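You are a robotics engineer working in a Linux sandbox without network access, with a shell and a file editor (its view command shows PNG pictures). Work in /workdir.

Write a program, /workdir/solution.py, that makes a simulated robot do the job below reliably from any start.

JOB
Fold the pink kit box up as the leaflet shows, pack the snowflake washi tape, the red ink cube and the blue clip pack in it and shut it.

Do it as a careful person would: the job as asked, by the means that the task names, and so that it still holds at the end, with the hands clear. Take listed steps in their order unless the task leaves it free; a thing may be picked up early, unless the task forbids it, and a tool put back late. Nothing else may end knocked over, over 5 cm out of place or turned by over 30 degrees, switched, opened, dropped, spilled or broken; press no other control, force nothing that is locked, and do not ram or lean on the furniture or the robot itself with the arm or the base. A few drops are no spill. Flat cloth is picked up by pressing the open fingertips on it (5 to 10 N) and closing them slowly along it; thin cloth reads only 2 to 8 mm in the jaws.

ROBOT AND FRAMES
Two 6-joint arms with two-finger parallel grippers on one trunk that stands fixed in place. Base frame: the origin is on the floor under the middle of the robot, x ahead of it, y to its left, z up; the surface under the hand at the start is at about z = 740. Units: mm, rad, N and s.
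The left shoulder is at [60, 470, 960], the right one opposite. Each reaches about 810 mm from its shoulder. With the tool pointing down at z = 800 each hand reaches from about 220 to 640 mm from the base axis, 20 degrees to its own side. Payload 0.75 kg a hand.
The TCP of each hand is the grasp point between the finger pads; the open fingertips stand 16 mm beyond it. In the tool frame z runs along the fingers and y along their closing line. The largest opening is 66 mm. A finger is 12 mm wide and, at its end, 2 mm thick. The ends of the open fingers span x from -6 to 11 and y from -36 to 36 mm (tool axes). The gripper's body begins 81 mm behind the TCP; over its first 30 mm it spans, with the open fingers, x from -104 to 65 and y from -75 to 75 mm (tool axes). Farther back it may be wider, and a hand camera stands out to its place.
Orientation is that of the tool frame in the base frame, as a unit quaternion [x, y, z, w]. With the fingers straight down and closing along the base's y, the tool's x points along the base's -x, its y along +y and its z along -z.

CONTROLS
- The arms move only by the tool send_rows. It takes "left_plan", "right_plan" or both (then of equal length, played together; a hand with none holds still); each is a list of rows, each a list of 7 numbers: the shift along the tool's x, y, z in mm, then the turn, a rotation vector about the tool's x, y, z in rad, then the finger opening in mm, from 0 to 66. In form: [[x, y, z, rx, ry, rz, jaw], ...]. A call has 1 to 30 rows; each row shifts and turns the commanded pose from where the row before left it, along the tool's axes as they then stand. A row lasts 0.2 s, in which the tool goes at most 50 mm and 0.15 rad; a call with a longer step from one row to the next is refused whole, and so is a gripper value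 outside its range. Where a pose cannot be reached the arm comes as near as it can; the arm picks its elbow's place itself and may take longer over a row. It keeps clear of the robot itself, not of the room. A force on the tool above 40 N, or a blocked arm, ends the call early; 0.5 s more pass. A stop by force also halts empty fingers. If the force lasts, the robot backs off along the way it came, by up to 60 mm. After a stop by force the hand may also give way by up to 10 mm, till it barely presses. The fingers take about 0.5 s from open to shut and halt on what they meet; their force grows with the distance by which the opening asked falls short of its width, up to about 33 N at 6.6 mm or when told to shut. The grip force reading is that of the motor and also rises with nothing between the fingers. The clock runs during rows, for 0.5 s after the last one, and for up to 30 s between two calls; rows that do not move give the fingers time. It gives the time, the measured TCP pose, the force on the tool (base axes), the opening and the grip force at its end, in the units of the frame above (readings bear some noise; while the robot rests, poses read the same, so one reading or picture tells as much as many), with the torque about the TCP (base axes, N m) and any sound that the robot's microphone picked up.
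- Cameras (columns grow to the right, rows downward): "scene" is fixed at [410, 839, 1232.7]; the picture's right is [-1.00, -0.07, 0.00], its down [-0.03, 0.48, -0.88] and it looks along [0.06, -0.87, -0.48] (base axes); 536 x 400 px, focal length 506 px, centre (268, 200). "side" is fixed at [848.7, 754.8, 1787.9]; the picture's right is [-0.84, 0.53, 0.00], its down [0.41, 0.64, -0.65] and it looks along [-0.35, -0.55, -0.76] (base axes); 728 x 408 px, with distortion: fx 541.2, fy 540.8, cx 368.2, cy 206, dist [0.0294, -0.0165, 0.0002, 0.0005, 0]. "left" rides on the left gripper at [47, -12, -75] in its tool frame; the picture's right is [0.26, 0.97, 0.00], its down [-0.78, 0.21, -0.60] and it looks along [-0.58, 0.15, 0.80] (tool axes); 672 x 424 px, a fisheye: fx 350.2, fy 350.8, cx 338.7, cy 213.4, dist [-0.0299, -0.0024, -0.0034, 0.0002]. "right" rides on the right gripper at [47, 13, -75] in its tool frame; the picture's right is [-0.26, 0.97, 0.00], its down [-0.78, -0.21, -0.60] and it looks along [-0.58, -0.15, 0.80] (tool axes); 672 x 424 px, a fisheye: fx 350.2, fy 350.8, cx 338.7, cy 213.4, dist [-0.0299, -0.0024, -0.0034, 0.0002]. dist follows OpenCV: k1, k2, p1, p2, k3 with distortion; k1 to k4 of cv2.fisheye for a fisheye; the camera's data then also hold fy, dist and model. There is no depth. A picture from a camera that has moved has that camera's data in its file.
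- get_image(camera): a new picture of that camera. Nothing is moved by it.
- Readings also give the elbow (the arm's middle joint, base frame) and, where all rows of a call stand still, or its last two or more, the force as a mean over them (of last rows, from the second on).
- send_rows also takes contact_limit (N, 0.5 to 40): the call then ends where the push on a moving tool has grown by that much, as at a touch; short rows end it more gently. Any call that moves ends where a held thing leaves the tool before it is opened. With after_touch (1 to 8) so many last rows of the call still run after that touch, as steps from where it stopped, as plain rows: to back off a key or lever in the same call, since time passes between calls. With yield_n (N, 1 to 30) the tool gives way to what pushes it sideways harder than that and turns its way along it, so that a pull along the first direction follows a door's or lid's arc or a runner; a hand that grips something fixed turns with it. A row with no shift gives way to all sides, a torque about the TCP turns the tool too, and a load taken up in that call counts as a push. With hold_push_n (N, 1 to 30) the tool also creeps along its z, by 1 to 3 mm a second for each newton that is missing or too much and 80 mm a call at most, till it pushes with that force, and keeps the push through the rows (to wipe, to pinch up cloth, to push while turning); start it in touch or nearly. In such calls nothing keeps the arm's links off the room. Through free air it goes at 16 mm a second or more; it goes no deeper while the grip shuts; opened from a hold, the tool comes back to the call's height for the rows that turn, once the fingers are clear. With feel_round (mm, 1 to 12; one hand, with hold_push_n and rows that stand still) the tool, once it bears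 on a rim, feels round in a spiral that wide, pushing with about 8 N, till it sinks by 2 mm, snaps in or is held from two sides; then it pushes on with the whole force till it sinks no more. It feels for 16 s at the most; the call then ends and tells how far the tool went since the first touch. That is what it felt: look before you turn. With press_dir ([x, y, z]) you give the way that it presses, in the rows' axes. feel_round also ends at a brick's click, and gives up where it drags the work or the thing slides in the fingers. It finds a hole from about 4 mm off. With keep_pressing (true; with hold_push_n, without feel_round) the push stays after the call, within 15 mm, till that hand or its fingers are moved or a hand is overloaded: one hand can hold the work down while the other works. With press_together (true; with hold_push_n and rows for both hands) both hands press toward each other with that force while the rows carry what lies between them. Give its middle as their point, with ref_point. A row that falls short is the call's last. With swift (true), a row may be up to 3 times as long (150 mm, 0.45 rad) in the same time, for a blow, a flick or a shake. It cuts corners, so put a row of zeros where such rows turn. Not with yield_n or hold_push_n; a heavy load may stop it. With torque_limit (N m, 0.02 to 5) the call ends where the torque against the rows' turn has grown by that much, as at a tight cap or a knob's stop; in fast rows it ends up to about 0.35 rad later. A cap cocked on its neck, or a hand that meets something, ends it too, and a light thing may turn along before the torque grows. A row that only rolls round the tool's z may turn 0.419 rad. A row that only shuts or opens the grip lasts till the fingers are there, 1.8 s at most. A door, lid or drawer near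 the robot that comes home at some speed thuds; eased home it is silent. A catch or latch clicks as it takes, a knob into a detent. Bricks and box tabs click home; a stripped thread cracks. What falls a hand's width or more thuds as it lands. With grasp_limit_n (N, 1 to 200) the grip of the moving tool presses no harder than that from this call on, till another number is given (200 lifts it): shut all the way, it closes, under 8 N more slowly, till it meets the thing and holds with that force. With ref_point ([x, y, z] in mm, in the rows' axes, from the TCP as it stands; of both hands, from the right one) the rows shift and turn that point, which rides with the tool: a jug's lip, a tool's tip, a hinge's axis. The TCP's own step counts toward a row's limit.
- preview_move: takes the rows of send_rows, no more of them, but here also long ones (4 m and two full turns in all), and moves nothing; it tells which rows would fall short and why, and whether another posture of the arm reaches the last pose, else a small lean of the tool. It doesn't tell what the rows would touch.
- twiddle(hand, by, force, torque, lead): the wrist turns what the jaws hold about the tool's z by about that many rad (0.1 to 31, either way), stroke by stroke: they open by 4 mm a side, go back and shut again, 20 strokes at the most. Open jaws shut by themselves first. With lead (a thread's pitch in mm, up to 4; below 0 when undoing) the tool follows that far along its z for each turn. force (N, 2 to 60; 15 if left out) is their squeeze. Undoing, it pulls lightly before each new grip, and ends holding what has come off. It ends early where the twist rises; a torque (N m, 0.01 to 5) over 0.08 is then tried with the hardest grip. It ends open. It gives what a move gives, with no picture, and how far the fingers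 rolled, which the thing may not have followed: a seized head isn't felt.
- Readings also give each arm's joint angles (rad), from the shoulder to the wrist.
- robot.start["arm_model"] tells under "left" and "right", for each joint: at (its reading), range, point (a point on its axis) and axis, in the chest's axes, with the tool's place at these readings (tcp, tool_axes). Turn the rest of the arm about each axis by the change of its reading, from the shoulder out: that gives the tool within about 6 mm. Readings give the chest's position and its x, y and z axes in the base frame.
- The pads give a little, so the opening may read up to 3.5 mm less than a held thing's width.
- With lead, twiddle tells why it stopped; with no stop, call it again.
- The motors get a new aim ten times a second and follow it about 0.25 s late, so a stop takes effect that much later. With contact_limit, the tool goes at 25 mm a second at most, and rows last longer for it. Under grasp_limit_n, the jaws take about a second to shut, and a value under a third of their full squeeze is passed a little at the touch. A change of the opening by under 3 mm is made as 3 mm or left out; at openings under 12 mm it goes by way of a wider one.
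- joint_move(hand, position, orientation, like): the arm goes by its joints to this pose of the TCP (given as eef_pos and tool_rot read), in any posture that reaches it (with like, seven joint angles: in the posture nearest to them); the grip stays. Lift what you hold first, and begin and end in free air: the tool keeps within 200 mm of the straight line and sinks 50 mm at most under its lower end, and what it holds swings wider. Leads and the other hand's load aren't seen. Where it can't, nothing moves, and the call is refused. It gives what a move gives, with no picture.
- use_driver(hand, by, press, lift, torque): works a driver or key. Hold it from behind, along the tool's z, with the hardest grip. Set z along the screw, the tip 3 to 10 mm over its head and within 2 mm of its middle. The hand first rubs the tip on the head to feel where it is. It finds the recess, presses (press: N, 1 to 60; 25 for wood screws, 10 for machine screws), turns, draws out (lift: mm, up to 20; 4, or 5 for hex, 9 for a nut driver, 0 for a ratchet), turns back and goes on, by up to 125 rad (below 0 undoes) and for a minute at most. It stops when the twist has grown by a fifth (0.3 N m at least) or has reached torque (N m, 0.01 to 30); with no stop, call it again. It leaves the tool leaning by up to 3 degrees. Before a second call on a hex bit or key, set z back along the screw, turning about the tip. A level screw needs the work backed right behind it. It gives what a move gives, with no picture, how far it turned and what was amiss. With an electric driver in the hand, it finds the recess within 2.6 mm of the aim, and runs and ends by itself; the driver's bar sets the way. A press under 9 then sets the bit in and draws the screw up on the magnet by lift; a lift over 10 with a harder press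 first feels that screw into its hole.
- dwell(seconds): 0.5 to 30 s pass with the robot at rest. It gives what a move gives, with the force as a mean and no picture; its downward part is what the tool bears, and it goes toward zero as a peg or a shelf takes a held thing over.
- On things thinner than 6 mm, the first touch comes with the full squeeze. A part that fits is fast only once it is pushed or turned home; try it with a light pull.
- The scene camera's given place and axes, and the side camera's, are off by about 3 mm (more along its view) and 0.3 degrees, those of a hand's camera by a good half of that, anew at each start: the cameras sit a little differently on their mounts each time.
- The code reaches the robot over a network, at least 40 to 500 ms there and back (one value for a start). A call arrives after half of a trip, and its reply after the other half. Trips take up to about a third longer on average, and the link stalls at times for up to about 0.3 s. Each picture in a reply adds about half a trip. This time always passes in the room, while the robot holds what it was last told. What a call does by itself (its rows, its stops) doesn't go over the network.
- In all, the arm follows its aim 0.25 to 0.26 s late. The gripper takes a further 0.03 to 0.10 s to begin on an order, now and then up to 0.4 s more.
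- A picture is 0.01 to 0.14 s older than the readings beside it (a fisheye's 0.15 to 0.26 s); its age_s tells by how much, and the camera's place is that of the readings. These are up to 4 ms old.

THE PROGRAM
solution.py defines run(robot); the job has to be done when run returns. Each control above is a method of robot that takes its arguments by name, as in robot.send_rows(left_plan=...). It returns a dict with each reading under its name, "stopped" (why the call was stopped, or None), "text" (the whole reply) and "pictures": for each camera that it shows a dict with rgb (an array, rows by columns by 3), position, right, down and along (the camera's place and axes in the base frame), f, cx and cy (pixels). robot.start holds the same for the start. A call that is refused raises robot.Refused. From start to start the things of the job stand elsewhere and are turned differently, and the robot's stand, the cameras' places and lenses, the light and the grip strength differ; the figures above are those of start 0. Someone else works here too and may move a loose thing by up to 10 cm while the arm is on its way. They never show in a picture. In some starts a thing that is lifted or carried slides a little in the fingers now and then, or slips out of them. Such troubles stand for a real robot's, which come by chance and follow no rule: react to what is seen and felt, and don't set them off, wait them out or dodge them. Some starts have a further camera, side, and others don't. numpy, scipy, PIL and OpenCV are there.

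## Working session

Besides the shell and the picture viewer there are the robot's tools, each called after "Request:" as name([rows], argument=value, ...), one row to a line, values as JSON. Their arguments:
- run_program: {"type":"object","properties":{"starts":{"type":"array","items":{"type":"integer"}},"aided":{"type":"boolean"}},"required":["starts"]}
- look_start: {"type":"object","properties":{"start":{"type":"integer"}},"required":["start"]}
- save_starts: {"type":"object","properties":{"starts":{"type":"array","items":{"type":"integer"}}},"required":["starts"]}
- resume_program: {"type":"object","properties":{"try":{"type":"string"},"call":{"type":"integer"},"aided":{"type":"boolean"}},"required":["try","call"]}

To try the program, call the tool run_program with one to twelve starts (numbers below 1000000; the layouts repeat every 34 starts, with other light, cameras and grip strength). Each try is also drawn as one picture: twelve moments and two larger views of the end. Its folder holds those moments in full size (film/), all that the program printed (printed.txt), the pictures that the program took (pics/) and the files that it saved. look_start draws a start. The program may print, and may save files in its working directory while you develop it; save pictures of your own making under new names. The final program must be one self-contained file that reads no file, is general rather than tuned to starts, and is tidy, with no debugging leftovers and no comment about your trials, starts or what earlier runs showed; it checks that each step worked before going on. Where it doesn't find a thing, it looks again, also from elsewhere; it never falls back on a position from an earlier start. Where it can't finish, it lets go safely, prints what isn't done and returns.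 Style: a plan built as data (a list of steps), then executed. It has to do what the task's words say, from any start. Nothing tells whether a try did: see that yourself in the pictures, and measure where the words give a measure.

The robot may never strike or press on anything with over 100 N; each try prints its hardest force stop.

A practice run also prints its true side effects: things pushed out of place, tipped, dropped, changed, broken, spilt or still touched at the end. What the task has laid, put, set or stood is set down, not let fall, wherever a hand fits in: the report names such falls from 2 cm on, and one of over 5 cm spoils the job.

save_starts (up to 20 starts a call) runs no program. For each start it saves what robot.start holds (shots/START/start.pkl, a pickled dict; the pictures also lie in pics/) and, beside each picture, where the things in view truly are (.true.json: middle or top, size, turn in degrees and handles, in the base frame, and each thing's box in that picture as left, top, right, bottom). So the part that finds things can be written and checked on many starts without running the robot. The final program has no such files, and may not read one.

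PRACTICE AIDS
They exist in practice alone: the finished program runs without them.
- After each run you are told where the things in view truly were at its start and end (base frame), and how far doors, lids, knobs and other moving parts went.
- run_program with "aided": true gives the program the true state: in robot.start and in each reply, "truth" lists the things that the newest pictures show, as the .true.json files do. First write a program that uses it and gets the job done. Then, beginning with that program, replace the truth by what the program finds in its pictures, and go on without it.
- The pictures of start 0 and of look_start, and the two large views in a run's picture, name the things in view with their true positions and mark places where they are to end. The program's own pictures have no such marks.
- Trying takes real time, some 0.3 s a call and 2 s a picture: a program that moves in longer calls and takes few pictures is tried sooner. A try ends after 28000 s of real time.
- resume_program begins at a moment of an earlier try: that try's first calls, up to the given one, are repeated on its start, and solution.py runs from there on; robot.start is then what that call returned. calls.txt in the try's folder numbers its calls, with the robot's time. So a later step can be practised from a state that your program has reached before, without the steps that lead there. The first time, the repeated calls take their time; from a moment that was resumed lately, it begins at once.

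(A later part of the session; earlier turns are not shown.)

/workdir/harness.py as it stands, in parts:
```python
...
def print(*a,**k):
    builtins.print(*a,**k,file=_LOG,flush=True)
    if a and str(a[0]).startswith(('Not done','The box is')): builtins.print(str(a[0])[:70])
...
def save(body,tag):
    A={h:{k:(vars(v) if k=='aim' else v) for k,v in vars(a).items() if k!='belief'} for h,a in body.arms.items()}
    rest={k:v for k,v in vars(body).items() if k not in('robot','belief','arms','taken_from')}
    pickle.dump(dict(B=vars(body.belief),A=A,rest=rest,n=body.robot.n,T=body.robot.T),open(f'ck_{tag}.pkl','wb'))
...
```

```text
truly, at the end (base frame, mm): pink kit box middle [333.0, 53.0, 741.0], turned 2.0 degrees; pink kit box inside top [333.0, 54.0, 743.0], turned 2.0 degrees; red ink cube middle [310.0, 32.0, 752.0], turned -179.0 degrees; blue clip pack middle [368.0, 50.0, 752.0], turned -176.0 degrees; goods board middle [413.0, -218.0, 744.0], turned 172.0 degrees; pink kit box back wall middle [331.0, 120.0, 765.0], turned to 87.4 degrees (shut 90.0, open 0.0); pink kit box left back ear middle [281.0, 115.0, 765.0], turned to 89.4 degrees (shut 90.0, open 0.0); pink kit box right back ear middle [382.0, 118.0, 765.0], turned to 89.4 degrees (shut 90.0, open 0.0); pink kit box lid middle [333.0, 60.0, 787.0], turned to 94.3 degrees (shut 90.0, open 0.0); pink kit box left lid wing middle [261.0, 55.0, 769.0], turned to 90.7 degrees (shut 90.0, open 0.0); pink kit box left side middle [257.0, 51.0, 765.0], turned to 89.5 degrees (shut 90.0, open 0.0); pink kit box right lid wing middle [405.0, 60.0, 769.0], turned to 90.9 degrees (shut 90.0, open 0.0); pink kit box right side middle [410.0, 55.0, 765.0], turned to 89.5 degrees (shut 90.0, open 0.0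)
truly, parts that move: pink kit box left front ear turns from 90 (shut) to 0 (open) degrees: -0 at the start, -18.9 to 146.1 on the way, 89.6 at the end; pink kit box left side turns from 90 (shut) to 0 (open) degrees: -0 at the start, -0 to 142.9 on the way, 89.5 at the end; pink kit box front wall turns from 90 (shut) to 0 (open) degrees: -0 at the start, -3.3 to 91 on the way, 89.4 at the end; pink kit box wall top turns from 90 (shut) to 0 (open) degrees: -0 at the start, -3.4 to 97 on the way, 89.8 at the end; pink kit box inner wall turns from 90 (shut) to 0 (open) degrees: 0 at the start, -0.5 to 106.6 on the way, 89.4 at the end; pink kit box left back ear turns from 90 (shut) to 0 (open) degrees: 0 at the start, -18.9 to 146 on the way, 89.4 at the end; pink kit box back wall turns from 90 (shut) to 0 (open) degrees: -0 at the start, -3.5 to 90.6 on the way, 87.4 at the end; pink kit box right front ear turns from 90 (shut) to 0 (open) degrees: -0 at the start, -4.5 to 145.9 on the way, 89.6 at the end
The box is folded, packed and shut.

start 167: the program ran to its end; ended at 1317 s after 644 calls; force stops 0; side effects: none; picture: runs/067_start167/film.png
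truly, at the start (base frame, mm): pink kit box middle [326.0, 165.0, 741.0], turned -85.0 degrees; snowflake washi tape middle [317.0, -73.0, 757.0], turned 29.0 degrees; pink kit box inside top [327.0, 165.0, 743.0], turned -85.0 degrees; red ink cube middle [342.0, -148.0, 757.0], turned -163.0 degrees; blue clip pack middle [343.0, -227.0, 757.0], turned -177.0 degrees; pink kit box right side middle [334.0, 65.0, 741.0], turned to -0.0 degrees (shut 90.0, open 0.0); pink kit box right back ear middle [423.0, 73.0, 741.0], turned to 0.0 degrees (shut 90.0, open 0.0); pink kit box back wall middle [416.0, 173.0, 741.0], turned to -0.0 degrees (shut 90.0, open 0.0); pink kit box right front ear middle [242.0, 58.0, 741.0], turned to -0.0 degrees (shut 90.0, open 0.0); pink kit box front wall middle [236.0, 158.0, 741.0], turned to -0.0 degrees (shut 90.0, open 0.0); pink kit box wall top middle [209.0, 156.0, 741.0], turned to -0.0 degrees (shut 90.0, open 0.0); pink kit box right lid wing middle [510.0, 91.0, 741.0], turned to 0.0 degrees (shut 90.0, open 0.0); pink kit box left side middle [317.0, 265.0, 741.0], turned to -0.0 degrees (shut 90.0, open 0.0); pink kit box inner wall middle [182.0, 154.0, 741.0], turned to 0.0 degrees (shut 90.0, open 0.0); pink kit box lid middle [500.0, 180.0, 741.0], turned to -0.0 degrees (shut 90.0, open 0.0); pink kit box left back ear middle [407.0, 272.0, 741.0], turned to 0.0 degrees (shut 90.0, open 0.0)
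truly, at the end (base frame, mm): pink kit box middle [343.0, 77.0, 741.0], turned 3.0 degrees; snowflake washi tape middle [318.0, 106.0, 752.0], turned 28.0 degrees; pink kit box inside top [342.0, 79.0, 743.0], turned 3.0 degrees; red ink cube middle [319.0, 56.0, 752.0], turned -178.0 degrees; blue clip pack middle [374.0, 75.0, 752.0], turned -178.0 degrees; pink kit box back wall middle [340.0, 145.0, 765.0], turned to 87.3 degrees (shut 90.0, open 0.0); pink kit box left back ear middle [290.0, 138.0, 765.0], turned to 89.4 degrees (shut 90.0, open 0.0); pink kit box right back ear middle [390.0, 143.0, 765.0], turned to 89.4 degrees (shut 90.0, open 0.0); goods board middle [333.0, -152.0, 744.0], turned -174.0 degrees; pink kit box lid middle [342.0, 84.0, 788.0], turned to 92.9 degrees (shut 90.0, open 0.0); pink kit box left lid wing middle [271.0, 78.0, 771.0], turned to 91.2 degrees (shut 90.0, open 0.0); pink kit box right lid wing middle [414.0, 85.0, 771.0], turned to 91.6 degrees (shut 90.0, open 0.0); pink kit box left side middle [266.0, 74.0, 765.0], turned to 89.4 degrees (shut 90.0, open 0.0); pink kit box right side middle [419.0, 81.0, 765.0], turned to 89.4 degrees (shut 90.0, open 0.0); pink kit box wall top middle [345.0, 14.0, 789.0], turned to 88.6 degrees (shut 90.0, open 0.0); pink kit box lid flap middle [345.0, 22.0, 769.0], turned to 86.7 degrees (shut 90.0, open 0.0)
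truly, parts that move: pink kit box right side turns from 90 (shut) to 0 (open) degrees: -0 at the start, -0.3 to 138 on the way, 89.4 at the end; pink kit box right back ear turns from 90 (shut) to 0 (open) degrees: 0 at the start, -7.3 to 145.7 on the way, 89.4 at the end; pink kit box back wall turns from 90 (shut) to 0 (open) degrees: -0 at the start, -3.3 to 90.6 on the way, 87.3 at the end; pink kit box right front ear turns from 90 (shut) to 0 (open) degrees: -0 at the start, -7.3 to 145.4 on the way, 89.6 at the end; pink kit box front wall turns from 90 (shut) to 0 (open) degrees: -0 at the start, -3.8 to 90.9 on the way, 89.4 at the end; pink kit box wall top turns from 90 (shut) to 0 (open) degrees: -0 at the start, -1.8 to 97.6 on the way, 88.6 at the end; pink kit box right lid wing turns from 90 (shut) to 0 (open) degrees: 0 at the start, 0 to 156.8 on the way, 91.6 at the end; pink kit box left side turns from 90 (shut) to 0 (open) degrees: -0 at the start, -0 to 144.1 on the way, 89.4 at the end
The box is folded, packed and shut.

start 168: the program ran to its end; ended at 1499 s after 637 calls; force stops 0; side effects: none; picture: runs/067_start168/film.png
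truly, at the start (base frame, mm): pink kit box middle [379.0, 259.0, 741.0], turned -106.0 degrees; snowflake washi tape middle [477.0, -99.0, 757.0], turned -89.0 degrees; pink kit box inside top [381.0, 259.0, 743.0], turned -106.0 degrees; red ink cube middle [399.0, -86.0, 757.0], turned 79.0 degrees; blue clip pack middle [329.0, -48.0, 757.0], turned 65.0 degrees; pink kit box back wall middle [466.0, 234.0, 741.0], turned to -0.0 degrees (shut 90.0, open 0.0); pink kit box front wall middle [292.0, 284.0, 741.0], turned to -0.0 degrees (shut 90.0, open 0.0); pink kit box left side middle [407.0, 355.0, 741.0], turned to -0.0 degrees (shut 90.0, open 0.0); pink kit box right side middle [351.0, 163.0, 741.0], turned to -0.0 degrees (shut 90.0, open 0.0); pink kit box wall top middle [266.0, 292.0, 741.0], turned to -0.0 degrees (shut 90.0, open 0.0); pink kit box left back ear middle [493.0, 330.0, 741.0], turned to 0.0 degrees (shut 90.0, open 0.0); pink kit box right back ear middle [437.0, 138.0, 741.0], turned to 0.0 degrees (shut 90.0, open 0.0); pink kit box left front ear middle [318.0, 381.0, 741.0], turned to -0.0 degrees (shut 90.0, open 0.0); pink kit box right front ear middle [262.0, 189.0, 741.0], turned to -0.0 degrees (shut 90.0, open 0.0); pink kit box inner wall middle [241.0, 299.0, 741.0], turned to 0.0 degrees (shut 90.0, open 0.0); pink kit box lid middle [547.0, 210.0, 741.0], turned to -0.0 degrees (shut 90.0, open 0.0)
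truly, at the end (base frame, mm): pink kit box middle [349.0, 108.0, 741.0], turned 0.0 degrees; pink kit box inside top [349.0, 110.0, 743.0], turned 0.0 degrees; red ink cube middle [326.0, 86.0, 752.0], turned 90.0 degrees; blue clip pack middle [377.0, 100.0, 752.0], turned -180.0 degrees; pink kit box back wall middle [349.0, 176.0, 765.0], turned to 87.4 degrees (shut 90.0, open 0.0); pink kit box left back ear middle [298.0, 171.0, 765.0], turned to 89.4 degrees (shut 90.0, open 0.0); pink kit box right back ear middle [399.0, 172.0, 765.0], turned to 89.4 degrees (shut 90.0, open 0.0); pink kit box lid middle [349.0, 115.0, 787.0], turned to 93.7 degrees (shut 90.0, open 0.0); pink kit box left lid wing middle [276.0, 112.0, 770.0], turned to 88.4 degrees (shut 90.0, open 0.0); pink kit box left side middle [272.0, 108.0, 765.0], turned to 89.5 degrees (shut 90.0, open 0.0); pink kit box right lid wing middle [421.0, 113.0, 770.0], turned to 89.7 degrees (shut 90.0, open 0.0); pink kit box right side middle [426.0, 108.0, 765.0], turned to 89.5 degrees (shut 90.0, open 0.0); pink kit box wall top middle [349.0, 44.0, 789.0], turned to 89.4 degrees (shut 90.0, open 0.0); pink kit box lid flap middle [349.0, 53.0, 767.0], turned to 85.9 degrees (shut 90.0, open 0.0); pink kit box inner wall middle [349.0, 48.0, 765.0], turned to 89.7 degrees (shut 90.0, open 0.0); pink kit box left front ear middle [302.0, 44.0, 765.0], turned to 89.6 degrees (shut 90.0, open 0.0)
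truly, parts that move: pink kit box back wall turns from 90 (shut) to 0 (open) degrees: -0 at the start, -3 to 90.6 on the way, 87.4 at the end; pink kit box front wall turns from 90 (shut) to 0 (open) degrees: -0 at the start, -1.8 to 90.9 on the way, 89.4 at the end; pink kit box left side turns from 90 (shut) to 0 (open) degrees: -0 at the start, -0 to 144 on the way, 89.5 at the end; pink kit box right side turns from 90 (shut) to 0 (open) degrees: -0 at the start, -0 to 137.3 on the way, 89.5 at the end; pink kit box wall top turns from 90 (shut) to 0 (open) degrees: -0 at the start, -1.2 to 97.4 on the way, 89.4 at the end; pink kit box left back ear turns from 90 (shut) to 0 (open) degrees: 0 at the start, -21.9 to 145.6 on the way, 89.4 at the end; pink kit box right back ear turns from 90 (shut) to 0 (open) degrees: 0 at the start, -5.7 to 145.2 on the way, 89.4 at the end; pink kit box left front ear turns from 90 (shut) to 0 (open) degrees: -0 at the start, -22 to 145.3 on the way, 89.6 at the end
The box is folded, packed and shut.

start 169: the program ran to its end; ended at 1546 s after 679 calls; force stops 0; side effects: none; picture: runs/067_start169/film.png
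truly, at the start (base frame, mm): pink kit box middle [430.0, 293.0, 741.0], turned -99.0 degrees; snowflake washi tape middle [507.0, 57.0, 757.0], turned -8.0 degrees; pink kit box inside top [431.0, 293.0, 743.0], turned -99.0 degrees; red ink cube middle [481.0, -18.0, 757.0], turned 160.0 degrees; blue clip pack middle [434.0, -81.0, 757.0], turned 146.0 degrees; pink kit box front wall middle [340.0, 307.0, 741.0], turned to -0.0 degrees (shut 90.0, open 0.0); pink kit box right front ear middle [323.0, 209.0, 741.0], turned to -0.0 degrees (shut 90.0, open 0.0); pink kit box wall top middle [314.0, 311.0, 741.0], turned to -0.0 degrees (shut 90.0, open 0.0); pink kit box right side middle [414.0, 194.0, 741.0], turned to -0.0 degrees (shut 90.0, open 0.0); pink kit box inner wall middle [288.0, 315.0, 741.0], turned to 0.0 degrees (shut 90.0, open 0.0); goods board middle [474.0, -14.0, 744.0], turned 152.0 degrees; pink kit box left front ear middle [354.0, 406.0, 741.0], turned to -0.0 degrees (shut 90.0, open 0.0); pink kit box right back ear middle [503.0, 181.0, 741.0], turned to 0.0 degrees (shut 90.0, open 0.0); pink kit box back wall middle [519.0, 279.0, 741.0], turned to -0.0 degrees (shut 90.0, open 0.0); pink kit box left side middle [445.0, 392.0, 741.0], turned to -0.0 degrees (shut 90.0, open 0.0); pink kit box left back ear middle [534.0, 378.0, 741.0], turned to 0.0 degrees (shut 90.0, open 0.0)
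truly, at the end (base frame, mm): pink kit box middle [338.0, 212.0, 741.0], turned 2.0 degrees; snowflake washi tape middle [312.0, 243.0, 752.0], turned 12.0 degrees; pink kit box inside top [338.0, 214.0, 743.0], turned 2.0 degrees; red ink cube middle [311.0, 188.0, 752.0], turned -176.0 degrees; pink kit box back wall middle [336.0, 280.0, 765.0], turned to 87.4 degrees (shut 90.0, open 0.0); pink kit box left back ear middle [286.0, 274.0, 765.0], turned to 89.4 degrees (shut 90.0, open 0.0); pink kit box right back ear middle [386.0, 277.0, 765.0], turned to 89.4 degrees (shut 90.0, open 0.0); pink kit box lid middle [338.0, 219.0, 787.0], turned to 93.6 degrees (shut 90.0, open 0.0); pink kit box left lid wing middle [266.0, 214.0, 770.0], turned to 91.1 degrees (shut 90.0, open 0.0); pink kit box left side middle [261.0, 210.0, 765.0], turned to 89.4 degrees (shut 90.0, open 0.0); pink kit box right lid wing middle [409.0, 219.0, 770.0], turned to 91.4 degrees (shut 90.0, open 0.0); pink kit box right side middle [415.0, 214.0, 765.0], turned to 89.4 degrees (shut 90.0, open 0.0); pink kit box wall top middle [340.0, 148.0, 788.0], turned to 90.7 degrees (shut 90.0, open 0.0); pink kit box lid flap middle [340.0, 157.0, 767.0], turned to 86.0 degrees (shut 90.0, open 0.0); pink kit box inner wall middle [340.0, 152.0, 765.0], turned to 88.4 degrees (shut 90.0, open 0.0); pink kit box left front ear middle [292.0, 147.0, 765.0], turned to 89.6 degrees (shut 90.0, open 0.0)
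truly, parts that move: pink kit box front wall turns from 90 (shut) to 0 (open) degrees: -0 at the start, -2 to 91 on the way, 89.4 at the end; pink kit box right front ear turns from 90 (shut) to 0 (open) degrees: -0 at the start, -7.5 to 145.1 on the way, 89.6 at the end; pink kit box wall top turns from 90 (shut) to 0 (open) degrees: -0 at the start, -1 to 93.2 on the way, 90.7 at the end; pink kit box right side turns from 90 (shut) to 0 (open) degrees: -0 at the start, -0 to 138.1 on the way, 89.4 at the end; pink kit box inner wall turns from 90 (shut) to 0 (open) degrees: 0 at the start, -0.5 to 105.7 on the way, 88.4 at the end; pink kit box left front ear turns from 90 (shut) to 0 (open) degrees: -0 at the start, -17.5 to 146 on the way, 89.6 at the end; pink kit box right back ear turns from 90 (shut) to 0 (open) degrees: 0 at the start, -7.5 to 145.6 on the way, 89.4 at the end; pink kit box back wall turns from 90 (shut) to 0 (open) degrees: -0 at the start, -1.6 to 90.6 on the way, 87.4 at the end
The box is folded, packed and shut.
```

```bash
cd /workdir && cmp solution.py runs/067_start169/solution.py && echo same
python - <<'P'
import glob
from PIL import Image,ImageDraw
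w,h=224,141
ss=(158,159,166,168,169)
W=Image.new('RGB',(w*8,h*len(ss)))
for i,s in enumerate(ss):
    for j,f in enumerate(sorted(glob.glob(f'runs/067_start{s}/pics/*_right.png'))[-11:-3]):
        im=Image.open(f).convert('RGB').resize((w,h));ImageDraw.Draw(im).text((3,3),f'{s} '+f.split('/')[-1],fill=(255,255,0));W.paste(im,(j*w,i*h))
W.save('v/chk.png')
P
ls runs/067_start159/pics | grep png | head -60 | tr '\n' ' '; echo; ls runs/067_start159/film; sed -n 28,125p runs/067_start159/calls.txt | awk '{printf "%s@%s%s ", $1,$2,($4=="send_rows"?"":":"substr($4,1,3))}'
```

```text
same
000_left.png 000_right.png 000_scene.png 000_side.png 005_scene.png 006_side.png 008_left.png 011_left.png 013_left.png 016_left.png 020_right.png 022_right.png 025_right.png 030_scene.png 032_right.png 035_scene.png 037_right.png 040_right.png 053_right.png 056_right.png 067_right.png 071_left.png 085_scene.png 087_left.png 091_right.png 110_scene.png 111_side.png 113_left.png 115_left.png 128_scene.png 130_left.png 134_right.png 145_scene.png 147_right.png 150_left.png 160_scene.png 162_left.png 165_left.png 167_left.png 170_left.png 173_right.png 175_right.png 178_right.png 181_left.png 186_left.png 198_left.png 202_right.png 211_scene.png 213_right.png 216_right.png 220_right.png 233_right.png 236_right.png 241_right.png 252_right.png 257_left.png 266_scene.png 268_left.png 271_left.png 275_left.png 
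00_0s.png
01_49s.png
02_96s.png
03_148s.png
04_214s.png
05_333s.png
06_448s.png
07_587s.png
08_725s.png
09_901s.png
10_1111s.png
11_1315s.png
28@48.9 29@48.9:get 30@52.4 31@52.4:get 32@55.6 33@55.6:get 34@57.0 35@58.2 36@60.1 37@61.3 38@62.3 39@63.2 40@64.2 41@65.3 42@67.9 43@70.1 44@70.2:get 45@74.0 46@74.0:get 47@75.5 48@76.6 49@78.6 50@79.8 51@80.7 52@81.9 53@84.4 54@86.6 55@86.7:get 56@91.5 57@96.4 58@96.5:get 59@98.1 60@99.3 61@100.8 62@101.8 63@103.6 64@105.2 65@106.7 66@108.3 67@109.9 68@110.8 69@113.0 70@113.0:get 71@115.3 72@115.4:get 73@120.4 74@125.0 75@125.0:get 76@126.7 77@127.8 78@129.4 79@130.3 80@132.3 81@134.1 82@135.8 83@137.8 84@140.6 85@141.7 86@142.5:joi 87@146.1 88@146.9:joi 89@147.6 90@148.4 91@148.4:get 92@148.5:get 93@151.6 94@151.6:get 95@154.8 96@154.9:get 97@156.6 98@157.7 99@159.3 100@160.2 101@162.3 102@164.1 103@165.8 104@167.6 105@168.6 106@170.7 107@170.8:get 108@173.0 109@173.1:get 110@176.7 111@180.1 112@180.3:get 113@181.9 114@183.1 115@184.7 116@185.6 117@187.4 118@189.0 119@190.5 120@191.5 121@193.7 122@193.8:get 123@196.1 124@196.1:get 125@200.6 
```

View /workdir/v/chk.png

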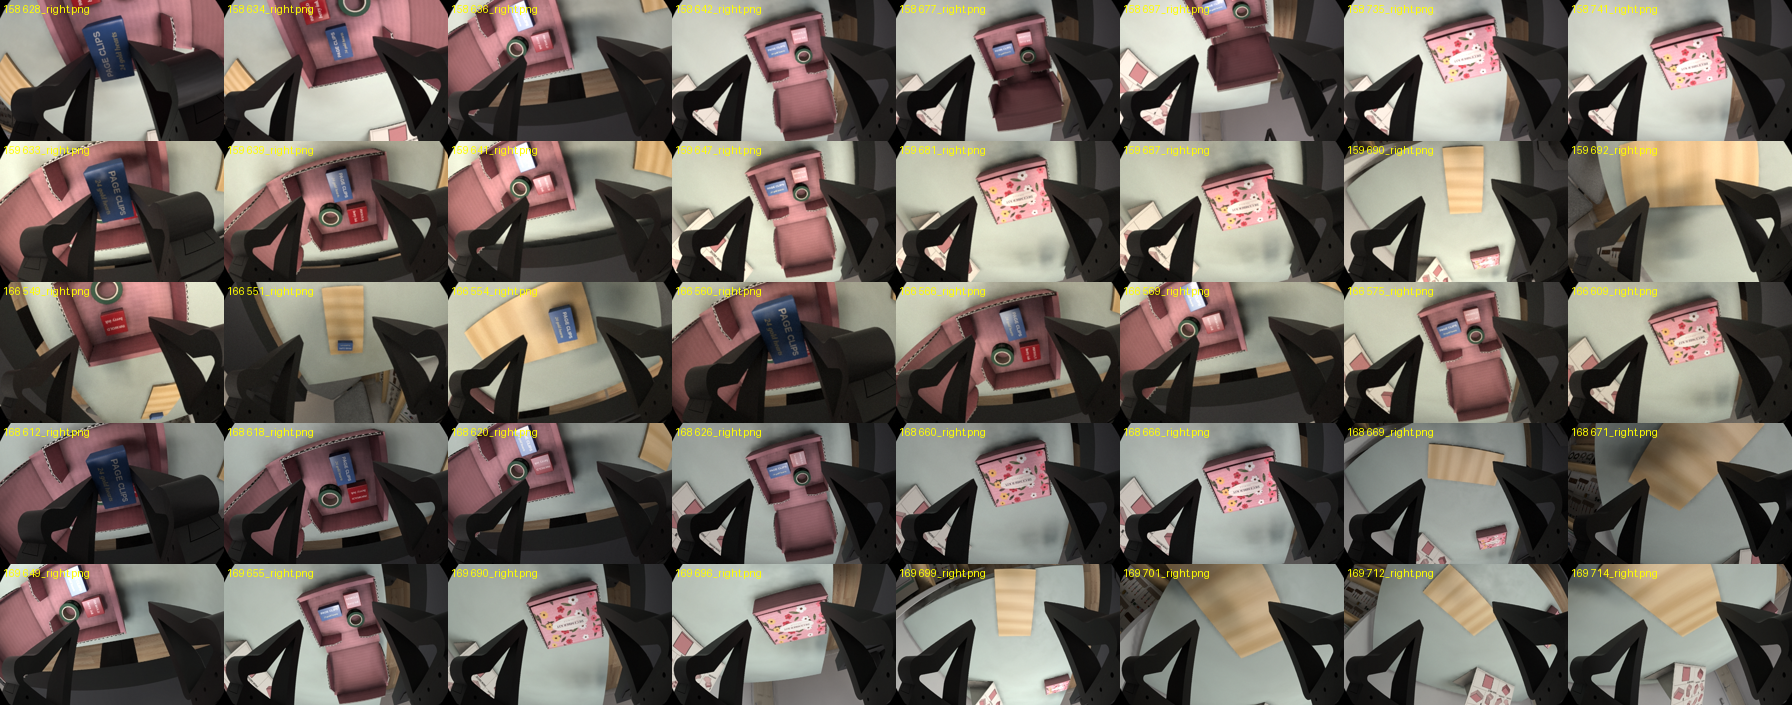

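```bash
cd /workdir && cp solution.py final_066.py && cat > solution.py <<'P'
def run(robot):
    r = robot.start
    print(r['stopped'], r['right_eef_pos'], r['right_tool_rot'], r['right_wrist_force'], r['right_joint angles'], r['right_elbow'])
    for c in ('scene', 'side', 'right'):
        robot.get_image(camera=c)
P
```

```text
(no output)
```

Request:
resume_program(try="067_start159", call=83)

```text
start 159: the program ran to its end; ended at 138 s after 3 calls; force stops 0; side effects: kb board was pushed out of place; picture: runs/068_start159/film.png
truly, at the start (base frame, mm): pink kit box middle [341.0, 197.0, 741.0], turned -98.0 degrees; snowflake washi tape middle [387.0, -29.0, 757.0], turned -2.0 degrees; pink kit box inside top [343.0, 197.0, 743.0], turned -98.0 degrees; red ink cube middle [370.0, -107.0, 757.0], turned 166.0 degrees; blue clip pack middle [330.0, -175.0, 757.0], turned 152.0 degrees; goods board middle [363.0, -104.0, 744.0], turned 158.0 degrees; pink kit box left side middle [354.0, 296.0, 741.0], turned to -0.0 degrees (shut 90.0, open 0.0); pink kit box left back ear middle [443.0, 284.0, 741.0], turned to 0.0 degrees (shut 90.0, open 0.0); pink kit box back wall middle [431.0, 185.0, 741.0], turned to -0.0 degrees (shut 90.0, open 0.0); pink kit box left lid wing middle [529.0, 262.0, 741.0], turned to 0.0 degrees (shut 90.0, open 0.0); pink kit box left front ear middle [263.0, 308.0, 741.0], turned to -0.0 degrees (shut 90.0, open 0.0); pink kit box lid middle [515.0, 174.0, 741.0], turned to -0.0 degrees (shut 90.0, open 0.0); pink kit box front wall middle [252.0, 209.0, 741.0], turned to -0.0 degrees (shut 90.0, open 0.0); pink kit box right side middle [328.0, 97.0, 741.0], turned to -0.0 degrees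 (shut 90.0, open 0.0); pink kit box right back ear middle [417.0, 86.0, 741.0], turned to 0.0 degrees (shut 90.0, open 0.0); pink kit box wall top middle [225.0, 212.0, 741.0], turned to -0.0 degrees (shut 90.0, open 0.0)
truly, at the end (base frame, mm): pink kit box middle [372.0, 215.0, 742.0], turned -46.0 degrees; snowflake washi tape middle [385.0, -244.0, 757.0], turned 6.0 degrees; pink kit box inside top [374.0, 216.0, 743.0], turned -46.0 degrees; red ink cube middle [379.0, -311.0, 757.0], turned 174.0 degrees; blue clip pack middle [347.0, -384.0, 757.0], turned 160.0 degrees; pink kit box right front ear middle [376.0, 79.0, 742.0], turned to 0.0 degrees (shut 90.0, open 0.0); pink kit box right side middle [443.0, 143.0, 742.0], turned to -0.1 degrees (shut 90.0, open 0.0); pink kit box right back ear middle [506.0, 206.0, 742.0], turned to 0.0 degrees (shut 90.0, open 0.0); pink kit box front wall middle [308.0, 152.0, 742.0], turned to 0.0 degrees (shut 90.0, open 0.0); pink kit box wall top middle [289.0, 133.0, 742.0], turned to 0.0 degrees (shut 90.0, open 0.0); pink kit box inner wall middle [270.0, 114.0, 742.0], turned to 0.0 degrees (shut 90.0, open 0.0); pink kit box left back ear middle [367.0, 349.0, 742.0], turned to 0.0 degrees (shut 90.0, open 0.0); pink kit box back wall middle [437.0, 278.0, 742.0], turned to 0.0 degrees (shut 90.0, open 0.0); pink kit box right lid wing middle [562.0, 275.0, 742.0], turned to 0.0 degrees (shut 90.0, open 0.0); pink kit box left side middle [302.0, 286.0, 742.0], turned to 0.0 degrees (shut 90.0, open 0.0); pink kit box left lid wing middle [437.0, 403.0, 742.0], turned to -0.2 degrees (shut 90.0, open 0.0)
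truly, parts that move: pink kit box left side turns from 90 (shut) to 0 (open) degrees: -0 at the start, -0 to -0 on the way, 0 at the end; pink kit box left back ear turns from 90 (shut) to 0 (open) degrees: 0 at the start, 0 to 0 on the way, 0 at the end; pink kit box back wall turns from 90 (shut) to 0 (open) degrees: -0 at the start, -0 to 0.1 on the way, 0 at the end; pink kit box left lid wing turns from 90 (shut) to 0 (open) degrees: 0 at the start, -0.2 to 0 on the way, -0.2 at the end; pink kit box left front ear turns from 90 (shut) to 0 (open) degrees: -0 at the start, -0 to -0 on the way, 0 at the end; pink kit box lid turns from 90 (shut) to 0 (open) degrees: -0 at the start, -0.1 to -0 on the way, -0.1 at the end; pink kit box front wall turns from 90 (shut) to 0 (open) degrees: -0 at the start, -0 to -0 on the way, 0 at the end; pink kit box right side turns from 90 (shut) to 0 (open) degrees: -0 at the start, -0.1 to -0 on the way, -0.1 at the end
stopped in row 6 (right hand): the arm was blocked (hand on something outside); the commanded pose is now the measured one [461.8, 13.7, 759.0] [-0.295, 0.917, 0.185, 0.194] [2.4, 0.3, 2.7] [0.84, 0.927, 0.0, 1.215, 0.26, 0.483, 0.019] [244.1, -265.2, 1092.0]
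```

```bash
cd /workdir && cp final_066.py solution.py && cmp solution.py runs/067_start169/solution.py && echo restored && python - <<'P'
import glob
from PIL import Image
d=sorted(glob.glob('runs/068*'))[-1]
fs=sorted(glob.glob(d+'/pics/*.png'))[-3:];print(fs)
ims=[Image.open(f).convert('RGB') for f in fs]
W=Image.new('RGB',(sum(i.width for i in ims),max(i.height for i in ims)));x=0
for i in ims: W.paste(i,(x,0));x+=i.width
W.save('v/chk.png')
P
```

```text
restored
['runs/068_start159/pics/104_scene.png', 'runs/068_start159/pics/105_side.png', 'runs/068_start159/pics/106_right.png']
```

View /workdir/v/chk.png

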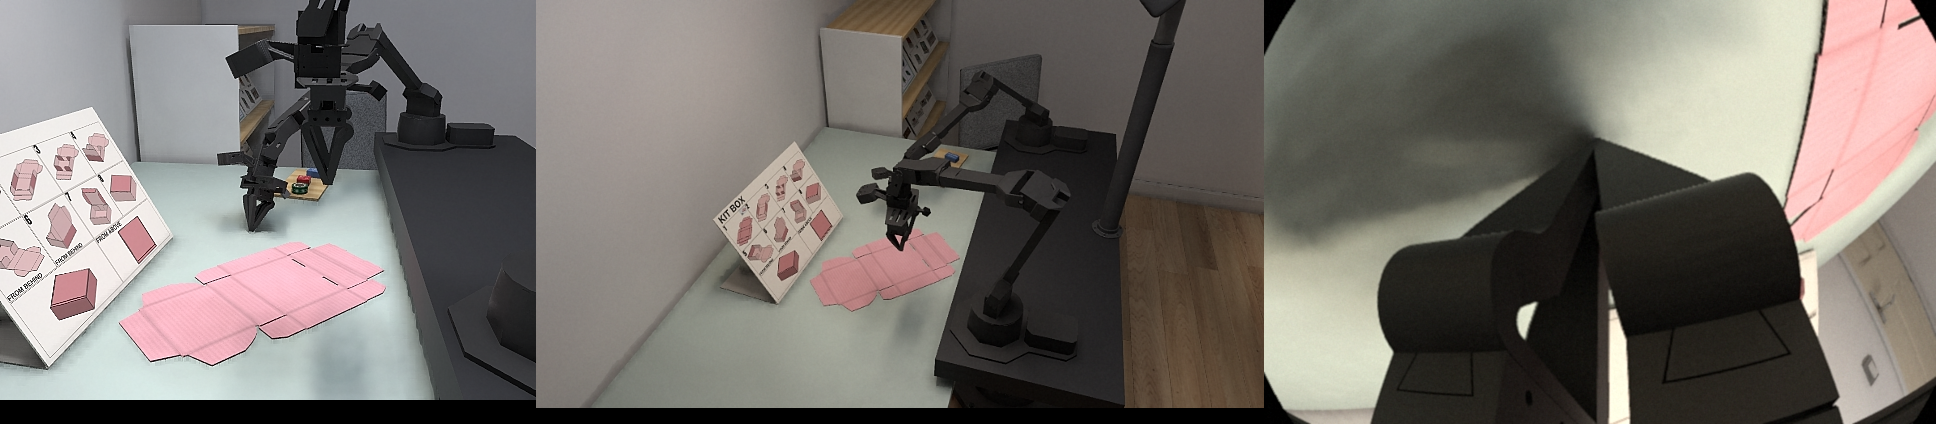

